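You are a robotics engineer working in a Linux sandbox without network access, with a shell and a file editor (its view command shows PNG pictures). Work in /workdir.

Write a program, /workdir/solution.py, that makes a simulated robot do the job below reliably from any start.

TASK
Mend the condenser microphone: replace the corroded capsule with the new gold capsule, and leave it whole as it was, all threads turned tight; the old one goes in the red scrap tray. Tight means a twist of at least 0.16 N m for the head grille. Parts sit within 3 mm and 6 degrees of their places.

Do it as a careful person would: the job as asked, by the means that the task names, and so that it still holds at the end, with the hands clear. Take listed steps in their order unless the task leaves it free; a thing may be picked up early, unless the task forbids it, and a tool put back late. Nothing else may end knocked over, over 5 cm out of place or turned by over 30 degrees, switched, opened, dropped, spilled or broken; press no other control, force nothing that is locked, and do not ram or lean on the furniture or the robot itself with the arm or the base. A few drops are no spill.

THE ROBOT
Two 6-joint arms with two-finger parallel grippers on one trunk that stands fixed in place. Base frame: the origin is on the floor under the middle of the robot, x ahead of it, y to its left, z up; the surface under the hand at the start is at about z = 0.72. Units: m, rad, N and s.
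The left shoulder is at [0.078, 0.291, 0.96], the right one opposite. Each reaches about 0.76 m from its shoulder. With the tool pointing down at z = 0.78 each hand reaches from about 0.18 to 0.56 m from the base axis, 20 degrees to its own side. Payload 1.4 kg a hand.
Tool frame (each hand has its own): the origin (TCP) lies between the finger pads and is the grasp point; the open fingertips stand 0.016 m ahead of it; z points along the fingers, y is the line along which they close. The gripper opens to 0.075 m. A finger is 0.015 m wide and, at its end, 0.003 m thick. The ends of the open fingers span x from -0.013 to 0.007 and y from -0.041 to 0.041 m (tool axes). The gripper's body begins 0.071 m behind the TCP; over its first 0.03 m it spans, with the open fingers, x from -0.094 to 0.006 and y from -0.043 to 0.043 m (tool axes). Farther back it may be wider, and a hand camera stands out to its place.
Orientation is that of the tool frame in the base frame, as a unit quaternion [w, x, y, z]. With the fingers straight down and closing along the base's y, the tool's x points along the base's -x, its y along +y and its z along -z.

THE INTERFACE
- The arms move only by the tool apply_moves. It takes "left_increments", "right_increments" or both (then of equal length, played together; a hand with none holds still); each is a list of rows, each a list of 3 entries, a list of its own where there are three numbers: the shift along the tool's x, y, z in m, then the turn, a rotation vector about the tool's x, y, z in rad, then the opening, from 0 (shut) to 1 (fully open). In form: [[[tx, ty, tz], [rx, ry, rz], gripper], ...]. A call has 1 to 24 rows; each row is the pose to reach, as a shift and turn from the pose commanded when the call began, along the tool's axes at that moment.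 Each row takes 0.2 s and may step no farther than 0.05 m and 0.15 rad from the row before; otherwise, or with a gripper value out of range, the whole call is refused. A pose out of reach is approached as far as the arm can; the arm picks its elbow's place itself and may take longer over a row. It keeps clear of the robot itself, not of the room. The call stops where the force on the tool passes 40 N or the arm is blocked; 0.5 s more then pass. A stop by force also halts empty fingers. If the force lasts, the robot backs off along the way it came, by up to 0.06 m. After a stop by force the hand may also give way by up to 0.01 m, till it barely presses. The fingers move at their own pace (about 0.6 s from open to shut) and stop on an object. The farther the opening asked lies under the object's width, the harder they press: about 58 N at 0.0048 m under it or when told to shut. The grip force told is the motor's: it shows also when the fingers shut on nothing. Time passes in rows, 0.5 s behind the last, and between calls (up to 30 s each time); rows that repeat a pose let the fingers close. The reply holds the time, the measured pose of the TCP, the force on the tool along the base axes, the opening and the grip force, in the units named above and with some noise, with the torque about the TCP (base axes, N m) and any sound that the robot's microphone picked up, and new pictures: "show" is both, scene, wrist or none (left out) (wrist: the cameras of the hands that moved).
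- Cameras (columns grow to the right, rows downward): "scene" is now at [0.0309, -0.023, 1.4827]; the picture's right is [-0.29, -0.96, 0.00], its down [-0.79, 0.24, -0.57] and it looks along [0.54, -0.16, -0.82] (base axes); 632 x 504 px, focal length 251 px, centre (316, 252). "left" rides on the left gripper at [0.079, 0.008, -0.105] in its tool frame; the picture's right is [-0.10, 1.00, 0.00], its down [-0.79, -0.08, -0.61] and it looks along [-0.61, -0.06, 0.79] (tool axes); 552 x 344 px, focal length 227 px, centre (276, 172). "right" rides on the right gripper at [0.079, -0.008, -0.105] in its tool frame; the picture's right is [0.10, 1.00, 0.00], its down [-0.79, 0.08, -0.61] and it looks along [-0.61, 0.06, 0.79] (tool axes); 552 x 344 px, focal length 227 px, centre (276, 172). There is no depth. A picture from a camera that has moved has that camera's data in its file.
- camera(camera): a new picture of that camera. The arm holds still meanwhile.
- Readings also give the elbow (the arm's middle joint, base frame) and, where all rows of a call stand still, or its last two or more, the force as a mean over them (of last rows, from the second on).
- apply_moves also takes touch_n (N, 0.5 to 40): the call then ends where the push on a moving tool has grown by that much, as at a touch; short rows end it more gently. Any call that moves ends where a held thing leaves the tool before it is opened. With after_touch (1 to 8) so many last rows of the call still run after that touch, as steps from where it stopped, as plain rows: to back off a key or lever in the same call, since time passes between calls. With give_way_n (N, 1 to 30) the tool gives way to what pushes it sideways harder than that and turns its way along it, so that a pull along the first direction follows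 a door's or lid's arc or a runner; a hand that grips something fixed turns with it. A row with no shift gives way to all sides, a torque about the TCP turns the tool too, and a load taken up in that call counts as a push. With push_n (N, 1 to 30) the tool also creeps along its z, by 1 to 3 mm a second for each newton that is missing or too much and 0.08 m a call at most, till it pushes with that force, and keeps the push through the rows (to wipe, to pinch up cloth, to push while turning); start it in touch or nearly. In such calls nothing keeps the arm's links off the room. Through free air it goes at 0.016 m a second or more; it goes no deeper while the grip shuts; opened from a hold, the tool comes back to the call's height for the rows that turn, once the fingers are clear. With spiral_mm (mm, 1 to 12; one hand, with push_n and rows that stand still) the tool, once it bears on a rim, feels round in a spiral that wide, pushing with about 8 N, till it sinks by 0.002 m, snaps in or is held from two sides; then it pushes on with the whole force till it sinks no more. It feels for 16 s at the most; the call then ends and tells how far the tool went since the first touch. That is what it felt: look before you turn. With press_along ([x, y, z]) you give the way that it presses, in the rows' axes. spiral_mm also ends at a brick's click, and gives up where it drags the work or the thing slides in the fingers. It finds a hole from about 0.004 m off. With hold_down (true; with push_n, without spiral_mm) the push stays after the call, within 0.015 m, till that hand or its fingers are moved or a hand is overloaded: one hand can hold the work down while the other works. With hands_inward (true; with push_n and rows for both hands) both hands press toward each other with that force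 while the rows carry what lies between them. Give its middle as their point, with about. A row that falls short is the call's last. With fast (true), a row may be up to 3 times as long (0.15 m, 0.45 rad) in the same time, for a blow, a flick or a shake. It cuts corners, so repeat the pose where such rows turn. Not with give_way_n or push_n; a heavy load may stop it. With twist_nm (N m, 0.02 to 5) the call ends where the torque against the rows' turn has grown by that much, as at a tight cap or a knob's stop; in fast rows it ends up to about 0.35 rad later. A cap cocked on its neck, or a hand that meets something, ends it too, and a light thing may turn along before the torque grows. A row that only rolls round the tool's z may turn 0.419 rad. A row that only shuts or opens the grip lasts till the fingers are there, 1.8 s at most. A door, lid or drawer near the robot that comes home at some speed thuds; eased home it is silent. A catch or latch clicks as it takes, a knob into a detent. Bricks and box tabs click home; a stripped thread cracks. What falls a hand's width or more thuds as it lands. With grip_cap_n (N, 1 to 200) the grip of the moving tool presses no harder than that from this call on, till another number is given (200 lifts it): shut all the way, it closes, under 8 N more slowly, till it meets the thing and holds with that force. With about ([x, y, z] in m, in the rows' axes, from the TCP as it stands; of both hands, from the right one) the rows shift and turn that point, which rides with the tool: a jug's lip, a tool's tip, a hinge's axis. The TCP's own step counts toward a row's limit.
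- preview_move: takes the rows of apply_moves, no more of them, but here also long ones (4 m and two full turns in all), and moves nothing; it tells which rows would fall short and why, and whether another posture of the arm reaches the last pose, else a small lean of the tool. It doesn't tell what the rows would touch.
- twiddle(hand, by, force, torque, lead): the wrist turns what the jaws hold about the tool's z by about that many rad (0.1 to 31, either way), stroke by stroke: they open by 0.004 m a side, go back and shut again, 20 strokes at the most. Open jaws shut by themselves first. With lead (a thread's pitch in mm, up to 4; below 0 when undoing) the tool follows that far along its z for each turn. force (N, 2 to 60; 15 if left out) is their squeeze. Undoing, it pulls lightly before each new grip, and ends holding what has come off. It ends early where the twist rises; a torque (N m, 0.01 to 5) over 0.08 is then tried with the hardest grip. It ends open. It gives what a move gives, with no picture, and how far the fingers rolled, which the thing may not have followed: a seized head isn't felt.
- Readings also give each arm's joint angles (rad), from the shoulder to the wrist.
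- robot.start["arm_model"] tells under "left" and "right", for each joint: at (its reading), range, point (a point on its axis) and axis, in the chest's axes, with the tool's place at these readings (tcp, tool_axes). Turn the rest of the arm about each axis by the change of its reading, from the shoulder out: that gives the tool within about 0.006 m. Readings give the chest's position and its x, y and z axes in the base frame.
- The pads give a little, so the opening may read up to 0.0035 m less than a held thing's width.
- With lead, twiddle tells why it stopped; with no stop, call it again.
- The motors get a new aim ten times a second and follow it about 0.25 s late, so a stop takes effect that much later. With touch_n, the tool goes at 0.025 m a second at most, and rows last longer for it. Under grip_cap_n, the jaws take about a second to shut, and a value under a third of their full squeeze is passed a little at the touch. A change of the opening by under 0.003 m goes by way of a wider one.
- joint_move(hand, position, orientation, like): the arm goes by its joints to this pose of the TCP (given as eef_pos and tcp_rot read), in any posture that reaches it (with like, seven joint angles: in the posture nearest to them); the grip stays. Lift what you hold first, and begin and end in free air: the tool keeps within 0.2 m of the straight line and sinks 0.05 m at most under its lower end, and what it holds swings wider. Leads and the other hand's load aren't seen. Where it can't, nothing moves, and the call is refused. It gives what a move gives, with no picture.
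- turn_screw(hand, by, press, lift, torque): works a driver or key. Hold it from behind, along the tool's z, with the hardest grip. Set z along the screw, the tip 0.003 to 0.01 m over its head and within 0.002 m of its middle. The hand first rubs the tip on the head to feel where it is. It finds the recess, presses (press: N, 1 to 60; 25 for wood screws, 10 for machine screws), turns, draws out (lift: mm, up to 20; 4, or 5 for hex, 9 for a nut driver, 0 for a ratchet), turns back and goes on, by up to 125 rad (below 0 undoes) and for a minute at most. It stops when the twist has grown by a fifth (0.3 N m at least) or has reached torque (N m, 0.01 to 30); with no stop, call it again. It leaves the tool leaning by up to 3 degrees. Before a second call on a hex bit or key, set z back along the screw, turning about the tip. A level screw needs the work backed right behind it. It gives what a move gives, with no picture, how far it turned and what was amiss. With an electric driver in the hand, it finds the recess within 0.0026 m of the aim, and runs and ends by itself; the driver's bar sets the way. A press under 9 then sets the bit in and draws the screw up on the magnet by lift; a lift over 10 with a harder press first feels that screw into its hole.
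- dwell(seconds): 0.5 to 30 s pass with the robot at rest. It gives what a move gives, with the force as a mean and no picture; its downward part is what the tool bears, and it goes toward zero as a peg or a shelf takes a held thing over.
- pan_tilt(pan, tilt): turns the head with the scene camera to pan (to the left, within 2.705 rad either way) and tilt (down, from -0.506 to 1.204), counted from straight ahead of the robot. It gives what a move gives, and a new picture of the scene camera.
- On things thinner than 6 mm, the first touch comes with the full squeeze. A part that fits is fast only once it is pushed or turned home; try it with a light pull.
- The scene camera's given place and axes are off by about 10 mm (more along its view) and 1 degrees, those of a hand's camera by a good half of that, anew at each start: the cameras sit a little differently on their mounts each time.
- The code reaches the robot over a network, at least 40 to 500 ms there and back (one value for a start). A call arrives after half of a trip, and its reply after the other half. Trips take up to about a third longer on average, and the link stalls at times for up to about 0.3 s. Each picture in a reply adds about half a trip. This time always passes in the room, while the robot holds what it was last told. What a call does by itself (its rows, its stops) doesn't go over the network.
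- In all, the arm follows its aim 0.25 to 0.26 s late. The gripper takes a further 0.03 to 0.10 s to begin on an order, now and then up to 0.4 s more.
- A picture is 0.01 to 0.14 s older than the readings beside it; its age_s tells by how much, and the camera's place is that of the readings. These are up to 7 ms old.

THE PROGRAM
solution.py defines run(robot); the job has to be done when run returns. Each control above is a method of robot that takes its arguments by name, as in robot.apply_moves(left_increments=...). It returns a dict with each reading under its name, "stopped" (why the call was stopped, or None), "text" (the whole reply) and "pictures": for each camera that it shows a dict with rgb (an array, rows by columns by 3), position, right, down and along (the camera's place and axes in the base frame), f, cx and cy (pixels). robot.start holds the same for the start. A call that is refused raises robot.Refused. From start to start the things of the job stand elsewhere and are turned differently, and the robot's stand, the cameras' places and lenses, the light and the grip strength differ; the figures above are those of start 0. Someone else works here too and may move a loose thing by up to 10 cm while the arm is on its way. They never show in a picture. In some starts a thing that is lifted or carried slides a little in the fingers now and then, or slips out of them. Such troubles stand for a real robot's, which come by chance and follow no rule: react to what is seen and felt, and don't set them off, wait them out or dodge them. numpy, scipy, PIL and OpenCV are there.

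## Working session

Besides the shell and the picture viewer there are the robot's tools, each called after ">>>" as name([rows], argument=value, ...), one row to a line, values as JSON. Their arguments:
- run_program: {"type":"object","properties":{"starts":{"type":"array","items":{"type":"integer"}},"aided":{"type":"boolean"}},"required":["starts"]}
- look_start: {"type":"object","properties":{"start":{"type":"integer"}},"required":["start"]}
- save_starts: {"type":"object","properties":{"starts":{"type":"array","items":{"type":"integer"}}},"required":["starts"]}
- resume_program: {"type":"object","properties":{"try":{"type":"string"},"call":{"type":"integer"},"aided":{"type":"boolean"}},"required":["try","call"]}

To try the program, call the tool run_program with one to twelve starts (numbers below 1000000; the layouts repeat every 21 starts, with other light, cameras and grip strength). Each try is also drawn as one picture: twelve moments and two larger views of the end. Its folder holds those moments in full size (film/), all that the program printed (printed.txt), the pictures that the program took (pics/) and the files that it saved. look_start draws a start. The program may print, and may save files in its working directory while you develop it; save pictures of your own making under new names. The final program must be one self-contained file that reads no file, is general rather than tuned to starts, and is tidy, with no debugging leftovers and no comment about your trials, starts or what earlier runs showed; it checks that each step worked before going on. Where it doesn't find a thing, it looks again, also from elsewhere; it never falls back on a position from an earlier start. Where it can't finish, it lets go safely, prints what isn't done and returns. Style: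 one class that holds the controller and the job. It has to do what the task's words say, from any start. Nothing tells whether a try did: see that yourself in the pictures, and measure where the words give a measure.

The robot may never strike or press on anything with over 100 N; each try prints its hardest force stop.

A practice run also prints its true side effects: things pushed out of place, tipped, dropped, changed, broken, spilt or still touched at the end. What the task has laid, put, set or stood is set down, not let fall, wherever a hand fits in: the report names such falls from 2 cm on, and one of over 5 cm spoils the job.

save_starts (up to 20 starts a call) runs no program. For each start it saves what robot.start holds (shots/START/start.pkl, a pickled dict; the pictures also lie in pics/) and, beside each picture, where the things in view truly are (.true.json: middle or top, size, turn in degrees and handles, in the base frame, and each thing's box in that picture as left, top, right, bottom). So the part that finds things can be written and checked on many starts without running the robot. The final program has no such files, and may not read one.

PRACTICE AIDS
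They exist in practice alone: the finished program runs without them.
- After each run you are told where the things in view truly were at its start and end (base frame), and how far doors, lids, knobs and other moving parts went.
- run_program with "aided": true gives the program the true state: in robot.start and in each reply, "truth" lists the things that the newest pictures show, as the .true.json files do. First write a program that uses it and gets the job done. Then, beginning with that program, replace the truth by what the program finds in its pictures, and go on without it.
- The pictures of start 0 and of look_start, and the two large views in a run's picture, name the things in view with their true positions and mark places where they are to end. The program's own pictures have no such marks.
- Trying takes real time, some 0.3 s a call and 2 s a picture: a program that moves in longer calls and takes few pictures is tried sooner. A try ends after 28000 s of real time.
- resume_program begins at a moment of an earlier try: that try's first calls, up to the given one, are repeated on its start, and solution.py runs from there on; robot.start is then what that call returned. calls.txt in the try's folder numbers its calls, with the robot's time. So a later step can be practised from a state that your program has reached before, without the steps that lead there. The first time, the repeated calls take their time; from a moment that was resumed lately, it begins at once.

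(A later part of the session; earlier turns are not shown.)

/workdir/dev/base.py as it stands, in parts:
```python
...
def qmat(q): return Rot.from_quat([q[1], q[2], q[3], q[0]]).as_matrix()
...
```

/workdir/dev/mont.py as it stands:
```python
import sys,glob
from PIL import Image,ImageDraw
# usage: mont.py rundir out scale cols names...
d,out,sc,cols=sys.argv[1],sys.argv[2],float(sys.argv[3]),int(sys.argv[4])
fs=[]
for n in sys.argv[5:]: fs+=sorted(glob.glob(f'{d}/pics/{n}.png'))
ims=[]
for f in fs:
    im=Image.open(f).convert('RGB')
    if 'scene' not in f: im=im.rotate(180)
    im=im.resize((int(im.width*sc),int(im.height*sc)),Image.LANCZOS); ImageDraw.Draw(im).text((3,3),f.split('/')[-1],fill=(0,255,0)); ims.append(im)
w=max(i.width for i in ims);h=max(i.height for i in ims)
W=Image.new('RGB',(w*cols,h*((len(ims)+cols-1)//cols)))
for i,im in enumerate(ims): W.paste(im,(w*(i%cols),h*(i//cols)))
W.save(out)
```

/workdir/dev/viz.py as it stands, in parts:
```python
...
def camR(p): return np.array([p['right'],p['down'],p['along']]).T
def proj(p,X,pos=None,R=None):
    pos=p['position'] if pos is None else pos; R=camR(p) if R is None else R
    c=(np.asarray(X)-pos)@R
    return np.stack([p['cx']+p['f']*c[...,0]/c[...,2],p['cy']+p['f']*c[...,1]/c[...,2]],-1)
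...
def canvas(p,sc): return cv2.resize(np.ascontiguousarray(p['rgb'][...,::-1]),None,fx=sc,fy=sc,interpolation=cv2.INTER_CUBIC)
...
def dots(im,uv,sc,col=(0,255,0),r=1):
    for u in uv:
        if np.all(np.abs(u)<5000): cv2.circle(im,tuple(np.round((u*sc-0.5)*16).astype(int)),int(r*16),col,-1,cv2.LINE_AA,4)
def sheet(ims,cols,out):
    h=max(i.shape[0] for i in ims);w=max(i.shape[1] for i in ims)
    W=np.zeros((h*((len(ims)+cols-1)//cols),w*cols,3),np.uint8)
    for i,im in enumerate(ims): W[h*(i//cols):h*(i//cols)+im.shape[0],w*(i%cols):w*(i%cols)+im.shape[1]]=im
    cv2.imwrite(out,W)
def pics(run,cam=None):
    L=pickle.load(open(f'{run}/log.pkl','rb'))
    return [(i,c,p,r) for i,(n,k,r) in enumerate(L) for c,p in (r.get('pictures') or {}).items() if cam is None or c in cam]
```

```bash
cd /workdir; cat dev/e3.py; ls runs/006_start0 runs/006_start0/pics runs/005_start0/pics; cat runs/006_start0/printed.txt | cut -c1-260 | head -80
```

```text
def run(robot):
    s=Rig2(robot)
    try:
        mic=np.array(s.truth('microphone body')['centre']); mic[2]=0; mic+=[0.001,0.004,0]
        s.goj('right',[0.25,-0.35,0.98],tool(0,0.2))
        R=tool(-0.5,0)
        s.goj('left',mic+[0,0,0.93],R); s.settle('left',mic+[0,0,0.93],R)
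        s.gol('left',mic+[0,0,0.868],R); s.settle('left',mic+[0,0,0.868],R)
        s.call('camera',camera='left')
        s.shift('left',[0,0,0],g=0.0,hold=5,grip_cap_n=40,show='wrist'); s.tr()
        for i in range(6):
            s.shift('left',[0,0,0.01],hold=2); s.tr()
        for i in range(6):
            s.shift('left',[0,0,-0.01],hold=2)
        s.tr()
        for i in range(4):
            r=s.call('twiddle',hand='left',by=-3.0,force=30,lead=-1.0); s.extra(r); s.resync('left'); s.rep('left'); s.tr()
        s.call('camera',camera='left')
    finally:
        s.save()
runs/005_start0/pics:
000_left.json
000_left.png
000_right.json
000_right.png
000_scene.json
000_scene.png
004_scene.json
004_scene.png
006_left.json
006_left.png
008_left.json
008_left.png
010_left.json
010_left.png
012_left.json
012_left.png
014_left.json
014_left.png
016_left.json
016_left.png
018_left.json
018_left.png
018_scene.json
018_scene.png
019_left.json
019_left.png
019_scene.json
019_scene.png
024_right.json
024_right.png
026_right.json
026_right.png
027_right.json
027_right.png
028_right.json
028_right.png
030_right.json
030_right.png
031_right.json
031_right.png
032_right.json
032_right.png

runs/006_start0:
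calls.txt
film
film.png
log.pkl
pics
printed.txt
qlog.pkl
solution.py

runs/006_start0/pics:
000_left.json
000_left.png
000_right.json
000_right.png
000_scene.json
000_scene.png
014_left.json
014_left.png
015_left.json
015_left.png
017_scene.json
017_scene.png
019_scene.json
019_scene.png
021_scene.json
021_scene.png
023_scene.json
023_scene.png
025_scene.json
025_scene.png
027_scene.json
027_scene.png
029_scene.json
029_scene.png
037_scene.json
037_scene.png
040_scene.json
040_scene.png
043_scene.json
043_scene.png
046_scene.json
046_scene.png
049_scene.json
049_scene.png
050_left.json
050_left.png
[1] t=2.5 dq=[ 11  20 -17  34  29  39] right p=[ 0.2453 -0.3501  0.9812] err=[-4.7 -0.1  1.2] rot=[-0.62  2.51 -1.9 ] F=[2.7, 0.1, 2.2] T=[-0.03, 0.11, -0.05] w=0.075 g=0.0 stop=None
[2] t=4.4 dq=[-6 -8  8 34 12 30] left p=[0.3219 0.1346 0.9325] err=[-7.1  7.6  2.5] rot=[1.59 1.13 2.05] F=[-4.0, 2.7, -1.4] T=[0.09, 0.03, 0.05] w=0.075 g=0.0 stop=None
[3] t=5.7 dq=[ -4 -12   5  27  19  16] left p=[0.3311 0.1267 0.9315] err=[-4.9  7.3  3.6] rot=[1.62 0.43 1.18] F=[-3.8, 3.6, -0.8] T=[0.09, 0.06, 0.01] w=0.075 g=0.2 stop=None
[4] t=7.0 dq=[ -2 -11   0  23  15  -1] left p=[0.3307 0.1253 0.9309] err=[-2.5  5.6  4.6] rot=[ 1.07 -0.09  0.14] F=[-3.9, 1.7, -0.7] T=[0.09, 0.02, -0.01] w=0.075 g=0.0 stop=None
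[5] t=8.2 dq=[ -1 -12  -4  17  12 -12] left p=[0.3307 0.1252 0.9308] err=[-1.   3.9  4.9] rot=[ 0.66 -0.34 -0.57] F=[-2.4, 1.6, 0.3] T=[0.06, 0.01, -0.04] w=0.075 g=0.1 stop=None
[6] t=9.5 dq=[ -3 -13  -8  10   8 -19] left p=[0.3309 0.1257 0.9307] err=[1.2 2.6 5.7] rot=[ 0.12 -0.78 -0.9 ] F=[0.3, 0.0, 2.0] T=[0.09, 0.07, -0.02] w=0.075 g=0.0 stop=None
   settled [ 1.9 -1.3  0.7] [-0.47 -0.47 -0.31]
[7] t=10.7 dq=[ -1 -22 -16  50  -2  -7] left p=[0.325  0.1302 0.8797] err=[-4.   3.2 11.7] rot=[ 0.42  0.72 -0.31] F=[0.8, -0.5, 2.1] T=[0.07, 0.09, -0.03] w=0.075 g=0.1 stop=None
[8] t=11.9 dq=[ -2 -22 -18  32  -4 -12] left p=[0.3335 0.1244 0.8685] err=[ 0.8  0.2 12.2] rot=[-0.45 -0.45 -0.66] F=[-0.6, -0.1, 1.9] T=[0.07, 0.06, -0.02] w=0.075 g=0.1 stop=None
[9] t=13.2 dq=[ -3 -23 -17  13  -4 -17] left p=[0.3326 0.1253 0.8677] err=[ 4.3 -1.4 11.2] rot=[-1.01 -1.18 -0.76] F=[-0.7, 0.4, 1.1] T=[0.01, 0.04, -0.01] w=0.075 g=0.0 stop=None
[10] t=14.4 dq=[ -1 -22 -14  -5  -3 -10] left p=[0.3313 0.1244 0.8667] err=[ 7.  -4.2  9.3] rot=[-1.43 -1.93 -0.49] F=[-0.5, 0.3, 0.9] T=[-0.01, -0.02, -0.04] w=0.075 g=0.0 stop=None
[11] t=15.6 dq=[ -1 -20 -11 -20  -3  -3] left p=[0.3308 0.1253 0.8668] err=[ 8.7 -5.7  7.6] rot=[-1.67 -2.4  -0.21] F=[-1.0, -0.6, 0.0] T=[-0.08, -0.06, 0.03] w=0.075 g=0.0 stop=None
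   settled [ 1.8 -1.7 -1.2] [-0.25 -0.53  0.27]
[13] t=19.1 dq=[ -1 -20  -8 -20   6  -5] left p=[0.3306 0.1268 0.8658] err=[ 8.5 -4.2  6.6] rot=[-1.23 -2.51 -0.33] F=[1.2, 0.3, 3.6] T=[-0.27, 0.11, -0.02] w=0.053 g=34.2 stop=None
      T microphone body [0.328, 0.123, 0.777] -42.0 0 
      T head grille [0.328, 0.123, 0.852] -42.0 0 
[15] t=21.2 dq=[ -1  -6  13 -52   6  -7] left p=[0.33   0.1275 0.8664] err=[ 7.9 -3.5 -2.8] rot=[-1.09 -2.43 -0.33] F=[-0.3, 0.3, -1.9] T=[-0.26, 0.03, -0.04] w=0.053 g=34.9 stop=None
      T microphone body [0.328, 0.123, 0.777] -42.0 0 
      T head grille [0.328, 0.123, 0.852] -42.0 0 
[17] t=23.1 dq=[ -1   7  36 -86   4  -7] left p=[0.3299 0.1276 0.8668] err=[  7.8  -3.4 -12.4] rot=[-1.14 -2.18 -0.21] F=[-0.8, 1.5, -6.9] T=[-0.26, 0.02, 0.0] w=0.053 g=34.7 stop=None
      T microphone body [0.328, 0.123, 0.777] -42.0 0 
      T head grille [0.328, 0.123, 0.852] -42.0 0 
[19] t=25.1 dq=[  -1   19   54 -109   -3   -7] left p=[0.3279 0.1277 0.868 ] err=[  5.8  -3.3 -21.2] rot=[-1.25 -1.68 -0.2 ] F=[-3.8, 2.1, -14.1] T=[-0.17, -0.04, 0.0] w=0.0528 g=33.4 stop=None
      T microphone body [0.327, 0.123, 0.777] -42.0 1 
      T head grille [0.326, 0.123, 0.852] -42.0 1 
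[21] t=27.1 dq=[ -3  30  73 -93  -3  -7] left p=[0.3194 0.1334 0.8722] err=[ -2.7   2.4 -27. ] rot=[ 0.14  0.57 -0.2 ] F=[-3.9, 3.1, -16.4] T=[-0.05, 0.0, -0.02] w=0.0527 g=33.1 stop=None
      T microphone body [0.316, 0.132, 0.781] -42.0 2 
      T head grille [0.317, 0.129, 0.856] -42.0 2 
[23] t=29.0 dq=[  -1   39   75 -102   -3   -7] left p=[0.321  0.1313 0.8788] err=[ -1.1   0.3 -30.4] rot=[ 0.14  0.58 -0.31] F=[-3.6, 2.8, -16.5] T=[-0.06, -0.03, -0.01] w=0.0527 g=32.2 stop=None
      T microphone body [0.318, 0.13, 0.787] -42.0 2 
      T head grille [0.319, 0.128, 0.862] -42.0 2 
[25] t=30.9 dq=[  -1   47   73 -105   -3   -7] left p=[0.322  0.1309 0.8863] err=[ -0.1  -0.1 -32.9] rot=[ 0.33  0.88 -0.31] F=[-2.4, 3.3, -18.1] T=[-0.08, -0.04, -0.02] w=0.0527 g=33.3 stop=None
      T microphone body [0.318, 0.13, 0.794] -42.0 2 
      T gold capsule [0.444, 0.087, 0.744] -42.0 0 
      T head grille [0.32, 0.127, 0.869] -42.0 2 
[27] t=32.8 dq=[ -3  39  44 -67  -3  -7] left p=[0.3224 0.1311 0.8862] err=[  0.3   0.1 -23. ] rot=[ 0.34  0.88 -0.2 ] F=[-0.9, 1.5, -15.4] T=[-0.01, 0.06, -0.03] w=0.0527 g=32.5 stop=None
[28] t=34.3 dq=[ -1  30  19 -53  -3  -5] left p=[0.3256 0.1285 0.884 ] err=[  3.5  -2.5 -15.2] rot=[-0.25 -0.04 -0.31] F=[1.0, -0.2, -14.2] T=[0.0, 0.09, 0.0] w=0.0527 g=32.5 stop=None
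[29] t=35.7 dq=[ -1  24  23 -52  -3  -5] left p=[0.3243 0.1293 0.8752] err=[  2.2  -1.7 -14. ] rot=[-0.28 -0.15 -0.2 ] F=[-0.1, -0.4, -13.2] T=[-0.02, 0.11, -0.01] w=0.0527 g=32.6 stop=None
[30] t=37.2 dq=[ -1  17  18 -37  -3  -5] left p=[0.3233 0.13   0.8688] err=[  1.2  -1.  -10.4] rot=[-0.11  0.05 -0.2 ] F=[0.1, -1.0, -6.7] T=[-0.26, -0.03, 0.0] w=0.0527 g=32.8 stop=None
[31] t=38.6 dq=[-3  6 -5 -7 -3 -5] left p=[0.3242 0.1299 0.8683] err=[ 2.1 -1.1 -0.9] rot=[-0.3  -0.26 -0.2 ] F=[2.1, 0.3, -1.4] T=[-0.38, 0.01, 0.03] w=0.0527 g=33.0 stop=None
[32] t=40.1 dq=[ -1  -8 -25  29  -3  -5] left p=[0.3236 0.1298 0.8677] err=[ 1.5 -1.2  8.5] rot=[-0.36 -0.01 -0.2 ] F=[3.1, -0.6, 7.1] T=[-0.55, 0.02, 0.0] w=0.0527 g=31.9 stop=None
      T microphone body [0.321, 0.128, 0.778] -42.0 1 
      T head grille [0.32, 0.127, 0.852] -42.0 1 
      >fingers rolled: -1.972
      >strokes: 5
      >stopped: the arm has no room for the strokes
[34] t=91.6  left p=[0.3122 0.1394 0.8606] err=[-0.4  0.1 -0.2] rot=[ 0.06  0.07 -0.  ] F=[4.1, -2.3, 0.0] T=[0.11, 0.26, -0.06] w=0.0527 g=27.2 stop=the arm has no room for the strokes
      T microphone body [0.313, 0.128, 0.777] -31.0 0 
      T gold capsule [0.444, 0.087, 0.744] -42.0 0 
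      T head grille [0.313, 0.128, 0.852] 69.0 0 
      >fingers rolled: -0.349
      >strokes: 3
      >stopped: the arm has no room for the strokes
[36] t=122.3  left p=[0.3147 0.1346 0.8581] err=[ 0.  -0.2  0.3] rot=[-0.08  0.02 -0.02] F=[2.5, -2.0, 0.3] T=[-0.16, -0.11, -0.12] w=0.0535 g=26.7 stop=the arm has no room for the strokes
      T microphone body [0.313, 0.128, 0.777] -31.0 0 
      T gold capsule [0.444, 0.087, 0.744] -42.0 0 
      T head grille [0.313, 0.128, 0.852] 85.0 0 
      >fingers rolled: -0.052
      >strokes: 3
      >stopped: the arm has no room for the strokes
[38] t=153.6  left p=[0.3121 0.1382 0.8531] err=[ 0.3 -0.1  0.2] rot=[-0.11 -0.01  0.04] F=[5.3, -2.1, -0.3] T=[0.02, 0.32, -0.05] w=0.0532 g=25.5 stop=the arm has no room for the strokes
      T microphone body [0.313, 0.128, 0.777] -31.0 0 
      T gold capsule [0.444, 0.087, 0.744] -42.0 0 
      T head grille [0.313, 0.128, 0.852] 92.0 0 
      >fingers rolled: -0.052
      >strokes: 3
      >stopped: the arm has no room for the strokes
[40] t=183.3  left p=[0.311  0.1469 0.8416] err=[-0.2 -0.4  0.4] rot=[-0.05 -0.01 -0.02] F=[2.4, -2.3, -0.1] T=[0.13, 0.12, -0.03] w=0.0496 g=27.8 stop=the arm has no room for the strokes
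      T microphone body [0.313, 0.128, 0.777] -31.0 0 
      T gold capsule [0.444, 0.087, 0.744] -42.0 0 
      T head grille [0.313, 0.128, 0.852] 93.0 0 
```

View /workdir/start0/pics/000_scene.png

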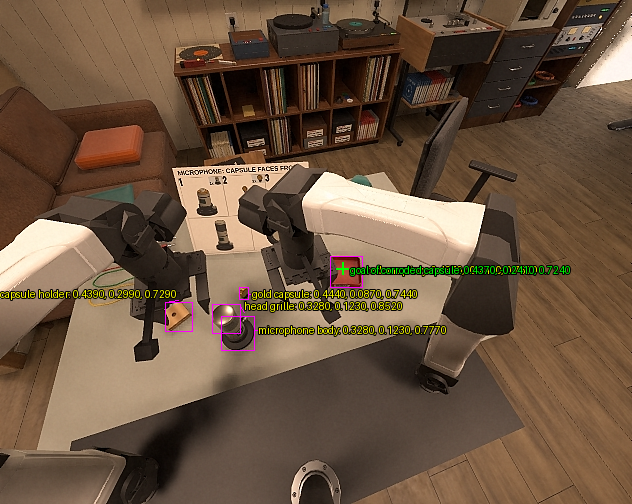

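```bash
cd /workdir; python dev/mont.py runs/005_start0 tmp/m.png 1.5 2 '006_left' '010_left' '014_left' '018_left' '028_right' '031_right'; python - <<'E'
import pickle
s=pickle.load(open('shots/0/start.pkl','rb'))
print(s.keys()); print(s['text'][:1500])
E
cat shots/0/pics/000_scene.true.json
```

```text
dict_keys(['stopped', 'text', 'time', 'left_eef_pos', 'left_tcp_rot', 'left_contact_force', 'left_torque', 'left_width', 'left_gripper_force', 'left_joint angles', 'left_elbow', 'right_eef_pos', 'right_tcp_rot', 'right_contact_force', 'right_torque', 'right_width', 'right_gripper_force', 'right_joint angles', 'right_elbow', 'chest position', 'chest axes', 'head pan, tilt', 'pictures', 'arm_model'])
time: 0.0
left_eef_pos: [0.293, 0.1683, 0.9978]
left_tcp_rot: [0.01, 0.004, 1.0, 0.005]
left_contact_force: [-0.3, -0.5, -0.4]
left_torque: [-0.02, -0.02, 0.02]
left_width: 0.075
left_gripper_force: 0.0
left_joint angles: [0.454, 0.122, 0.0, 1.623, 1.384, 1.588, 0.445]
left_elbow: [0.107, 0.2771, 1.2221]
right_eef_pos: [0.2663, -0.078, 0.9991]
right_tcp_rot: [0.015, -0.009, 1.0, -0.002]
right_contact_force: [-0.8, -1.3, 0.5]
right_torque: [0.0, -0.01, -0.04]
right_width: 0.075
right_gripper_force: 0.1
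right_joint angles: [0.738, 0.225, 0.0, 1.492, 1.403, 1.593, 0.723]
right_elbow: [0.1182, -0.247, 1.217]
chest position: [0.0001, 0.0, 0.9599]
chest axes: [[1.0, 0.0, 0.0], [0.0, 1.0, 0.0], [0.0, 0.0, 1.0]]
head pan, tilt: [-0.29, 0.967]
{"time_s": 0.0, "things": [{"name": "microphone body", "centre": [0.328, 0.123, 0.777], "size": [0.092, 0.092, 0.113], "yaw": -42.0, "tilt": 0, "foot_top_z": [0.72, 0.833], "box": [221, 316, 254, 350]}, {"name": "gold capsule", "centre": [0.444, 0.087, 0.744], "size": [0.034, 0.02, 0.049], "yaw": -42.0, "tilt": 0, "foot_top_z": [0.72, 0.769], "box": [239, 287, 248, 299]}, {"name": "head grille", "centre": [0.328, 0.123, 0.852], "size": [0.054, 0.054, 0.067], "yaw": -42.0, "tilt": 0, "foot_top_z": [0.818, 0.885], "box": [212, 304, 240, 333]}, {"name": "red scrap tray", "top": [0.437, -0.241, 0.724], "size": [0.12, 0.1], "yaw": -109.0}, {"name": "capsule holder", "centre": [0.439, 0.299, 0.729], "size": [0.07, 0.06, 0.019], "yaw": -61.0, "tilt": 0, "foot_top_z": [0.72, 0.739], "box": [165, 302, 192, 331]}, {"name": "red scrap tray", "centre": [0.437, -0.241, 0.732], "size": [0.13, 0.11, 0.025], "yaw": -109.0, "tilt": 0, "foot_top_z": [0.72, 0.745], "box": [330, 256, 362, 287]}, {"name": "yellow jack plug", "centre": [0.558, 0.34, 0.727], "size": [0.014, 0.014, 0.075], "yaw": -180.0, "tilt": 90, "foot_top_z": [0.72, 0.734]}, {"name": "yellow jack plug", "centre": [0.592, 0.34, 0.727], "size": [0.014, 0.014, 0.075], "yaw": 180.0, "tilt": 90, "foot_top_z": [0.72, 0.734]}]}
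```

View /workdir/tmp/m.png

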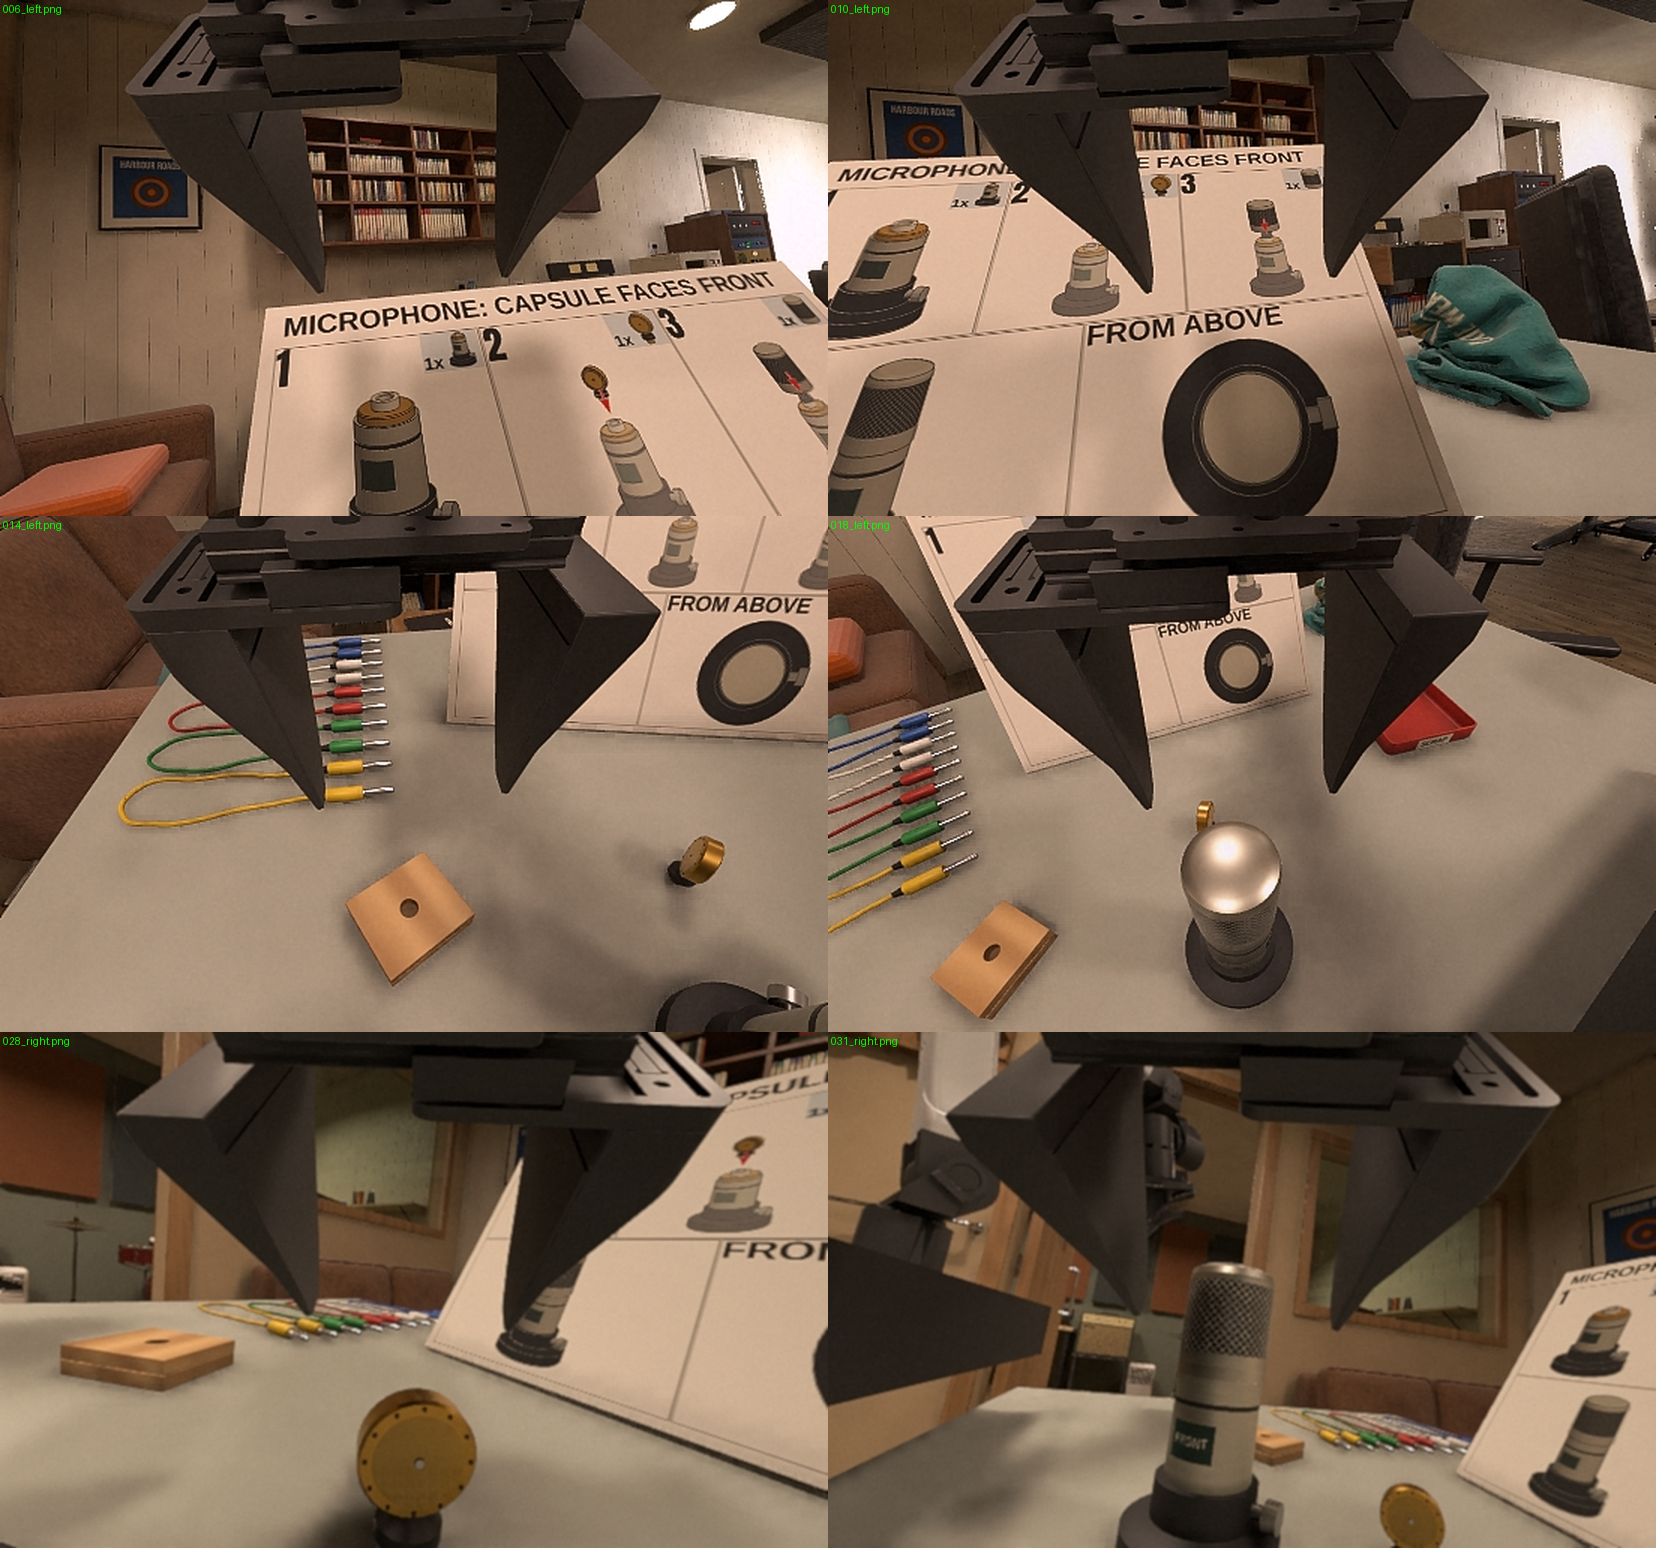

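```bash
cd /workdir; ls runs/007_start2/pics | head -40; python - <<'E'
import sys; sys.path.insert(0,'dev')
from viz import *
ims=[]
for run in ('runs/007_start2','runs/007_start8'):
    P=[(i,p,r) for i,c,p,r in pics(run,('left',)) if i in (12,14,16)]
    for i,p,r in P:
        im=np.clip(255*(p['rgb'][::-1,::-1,::-1]/255.)**0.6,0,255).astype(np.uint8)[:240,60:500]
        ims.append(cv2.resize(im,None,fx=1.5,fy=1.5,interpolation=cv2.INTER_CUBIC)); print(i,r['left_width'])
sheet(ims,3,'tmp/m.png')
E
```

```text
000_left.json
000_left.png
000_right.json
000_right.png
000_scene.json
000_scene.png
004_scene.json
004_scene.png
006_right.json
006_right.png
007_right.json
007_right.png
009_right.json
009_right.png
010_right.json
010_right.png
011_right.json
011_right.png
016_left.json
016_left.png
017_left.json
017_left.png
018_left.json
018_left.png
020_left.json
020_left.png
021_left.json
021_left.png
024_left.json
024_left.png
025_left.json
025_left.png
027_left.json
027_left.png
028_left.json
028_left.png
030_left.json
030_left.png
031_left.json
031_left.png
12 0.075
14 0.0381
16 0.0
12 0.075
14 0.0381
16 0.0
```

View /workdir/tmp/m.png

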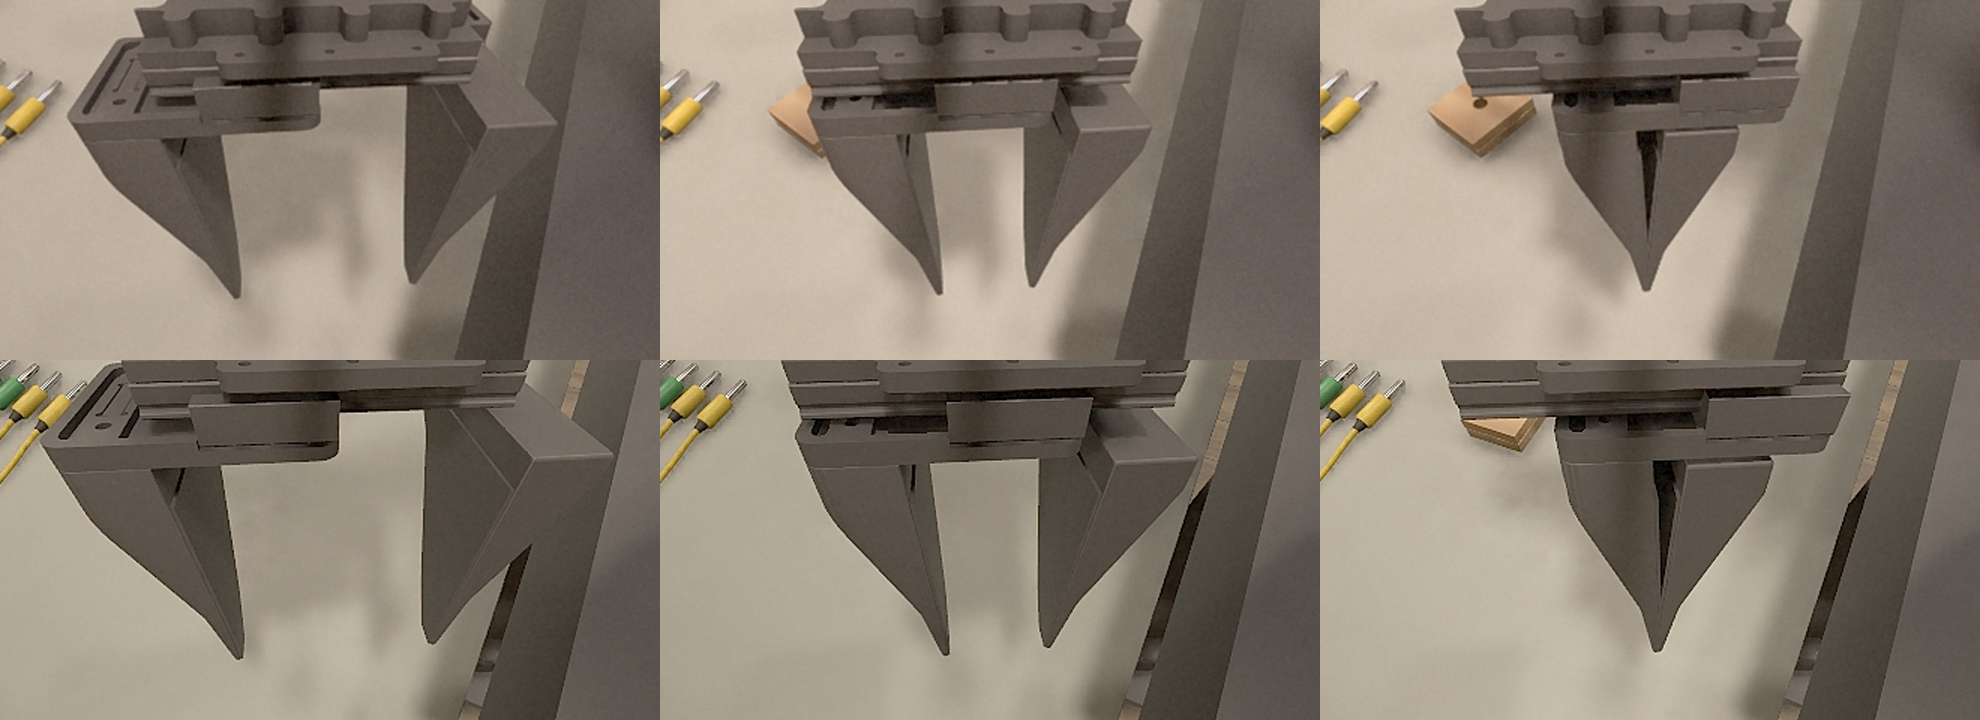

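```bash
cd /workdir; mkdir -p sol; cat > dev/apex.py <<'E'
import sys; sys.path.insert(0,'dev')
from viz import *; from base import qmat
from scipy.ndimage import map_coordinates
np.set_printoptions(precision=4,suppress=True,linewidth=200)
ims=[]
for n in range(0,40,2):
    s=pickle.load(open(f'shots/{n}/start.pkl','rb'))
    for h in ('left',):
        p=s['pictures'][h]; R=qmat(s[h+'_tcp_rot']); t=R.T@(p['position']-np.array(s[h+'_eef_pos'])); M=R.T@camR(p)
        print(n,h,t,Rot.from_matrix(M).as_rotvec(),p['f'],p['rgb'].shape,s[h+'_width'])
        uv=proj(p,np.array([[0.003,y,0.016] for y in (-0.0385,0.0385)]),t,M)
        im=canvas(p,3); dots(im,uv,3,(0,0,255),2); c=(uv.mean(0)*3).astype(int)
        ims.append(im[c[1]-70:c[1]+90,c[0]-240:c[0]+240])
sheet(ims,4,'tmp/m.png')
print(s['arm_model']['left']['range'],s['arm_model']['right']['range'])
E
python dev/apex.py
```

```text
0 left [ 0.0788  0.0084 -0.1049] [-0.4951 -0.5461  1.602 ] 226.7 (344, 552, 3) 0.075
2 left [ 0.0786  0.0072 -0.1053] [-0.4964 -0.547   1.6014] 226.7 (344, 552, 3) 0.075
4 left [ 0.0788  0.0071 -0.1051] [-0.4959 -0.5448  1.6014] 226.7 (344, 552, 3) 0.0749
6 left [ 0.0786  0.0079 -0.1051] [-0.4945 -0.5443  1.6023] 226.7 (344, 552, 3) 0.075
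8 left [ 0.0791  0.0077 -0.1051] [-0.4959 -0.5465  1.6011] 226.7 (344, 552, 3) 0.075
10 left [ 0.0799  0.0076 -0.1051] [-0.4969 -0.5454  1.6004] 226.7 (344, 552, 3) 0.075
12 left [ 0.0797  0.0073 -0.105 ] [-0.4974 -0.5466  1.6004] 226.7 (344, 552, 3) 0.075
14 left [ 0.0796  0.0083 -0.1051] [-0.4965 -0.5475  1.6006] 226.7 (344, 552, 3) 0.075
16 left [ 0.0794  0.0075 -0.1051] [-0.4961 -0.5474  1.6021] 226.7 (344, 552, 3) 0.0749
18 left [ 0.0793  0.0083 -0.1051] [-0.4962 -0.5487  1.6016] 226.7 (344, 552, 3) 0.075
20 left [ 0.0792  0.0073 -0.1051] [-0.4954 -0.5468  1.6007] 226.7 (344, 552, 3) 0.0749
22 left [ 0.0786  0.0081 -0.1051] [-0.4965 -0.5461  1.6004] 226.7 (344, 552, 3) 0.0749
24 left [ 0.0787  0.0079 -0.1052] [-0.4962 -0.5444  1.6024] 226.7 (344, 552, 3) 0.075
26 left [ 0.0798  0.0082 -0.1048] [-0.4951 -0.5469  1.6026] 226.7 (344, 552, 3) 0.075
28 left [ 0.08    0.0078 -0.1052] [-0.4956 -0.5495  1.6024] 226.7 (344, 552, 3) 0.075
30 left [ 0.0789  0.0073 -0.105 ] [-0.4976 -0.5475  1.6035] 226.7 (344, 552, 3) 0.0749
32 left [ 0.0786  0.0074 -0.1052] [-0.4959 -0.5479  1.6009] 226.7 (344, 552, 3) 0.075
34 left [ 0.0791  0.0076 -0.1049] [-0.4926 -0.5486  1.6011] 226.7 (344, 552, 3) 0.0749
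36 left [ 0.0796  0.0077 -0.1048] [-0.4952 -0.5492  1.6001] 226.7 (344, 552, 3) 0.075
38 left [ 0.0796  0.0076 -0.1049] [-0.4958 -0.5475  1.602 ] 226.7 (344, 552, 3) 0.0749
[[-2.58309, 3.01942], [-1.53589, 2.05949], [0.0, 0.0], [0.03491, 3.05433], [-1.53589, 1.53589], [0.03491, 3.10669], [-2.05949, 2.05949]] [[-2.58309, 3.01942], [-1.53589, 2.05949], [0.0, 0.0], [0.03491, 3.05433], [-1.53589, 1.53589], [0.03491, 3.10669], [-2.05949, 2.05949]]
```

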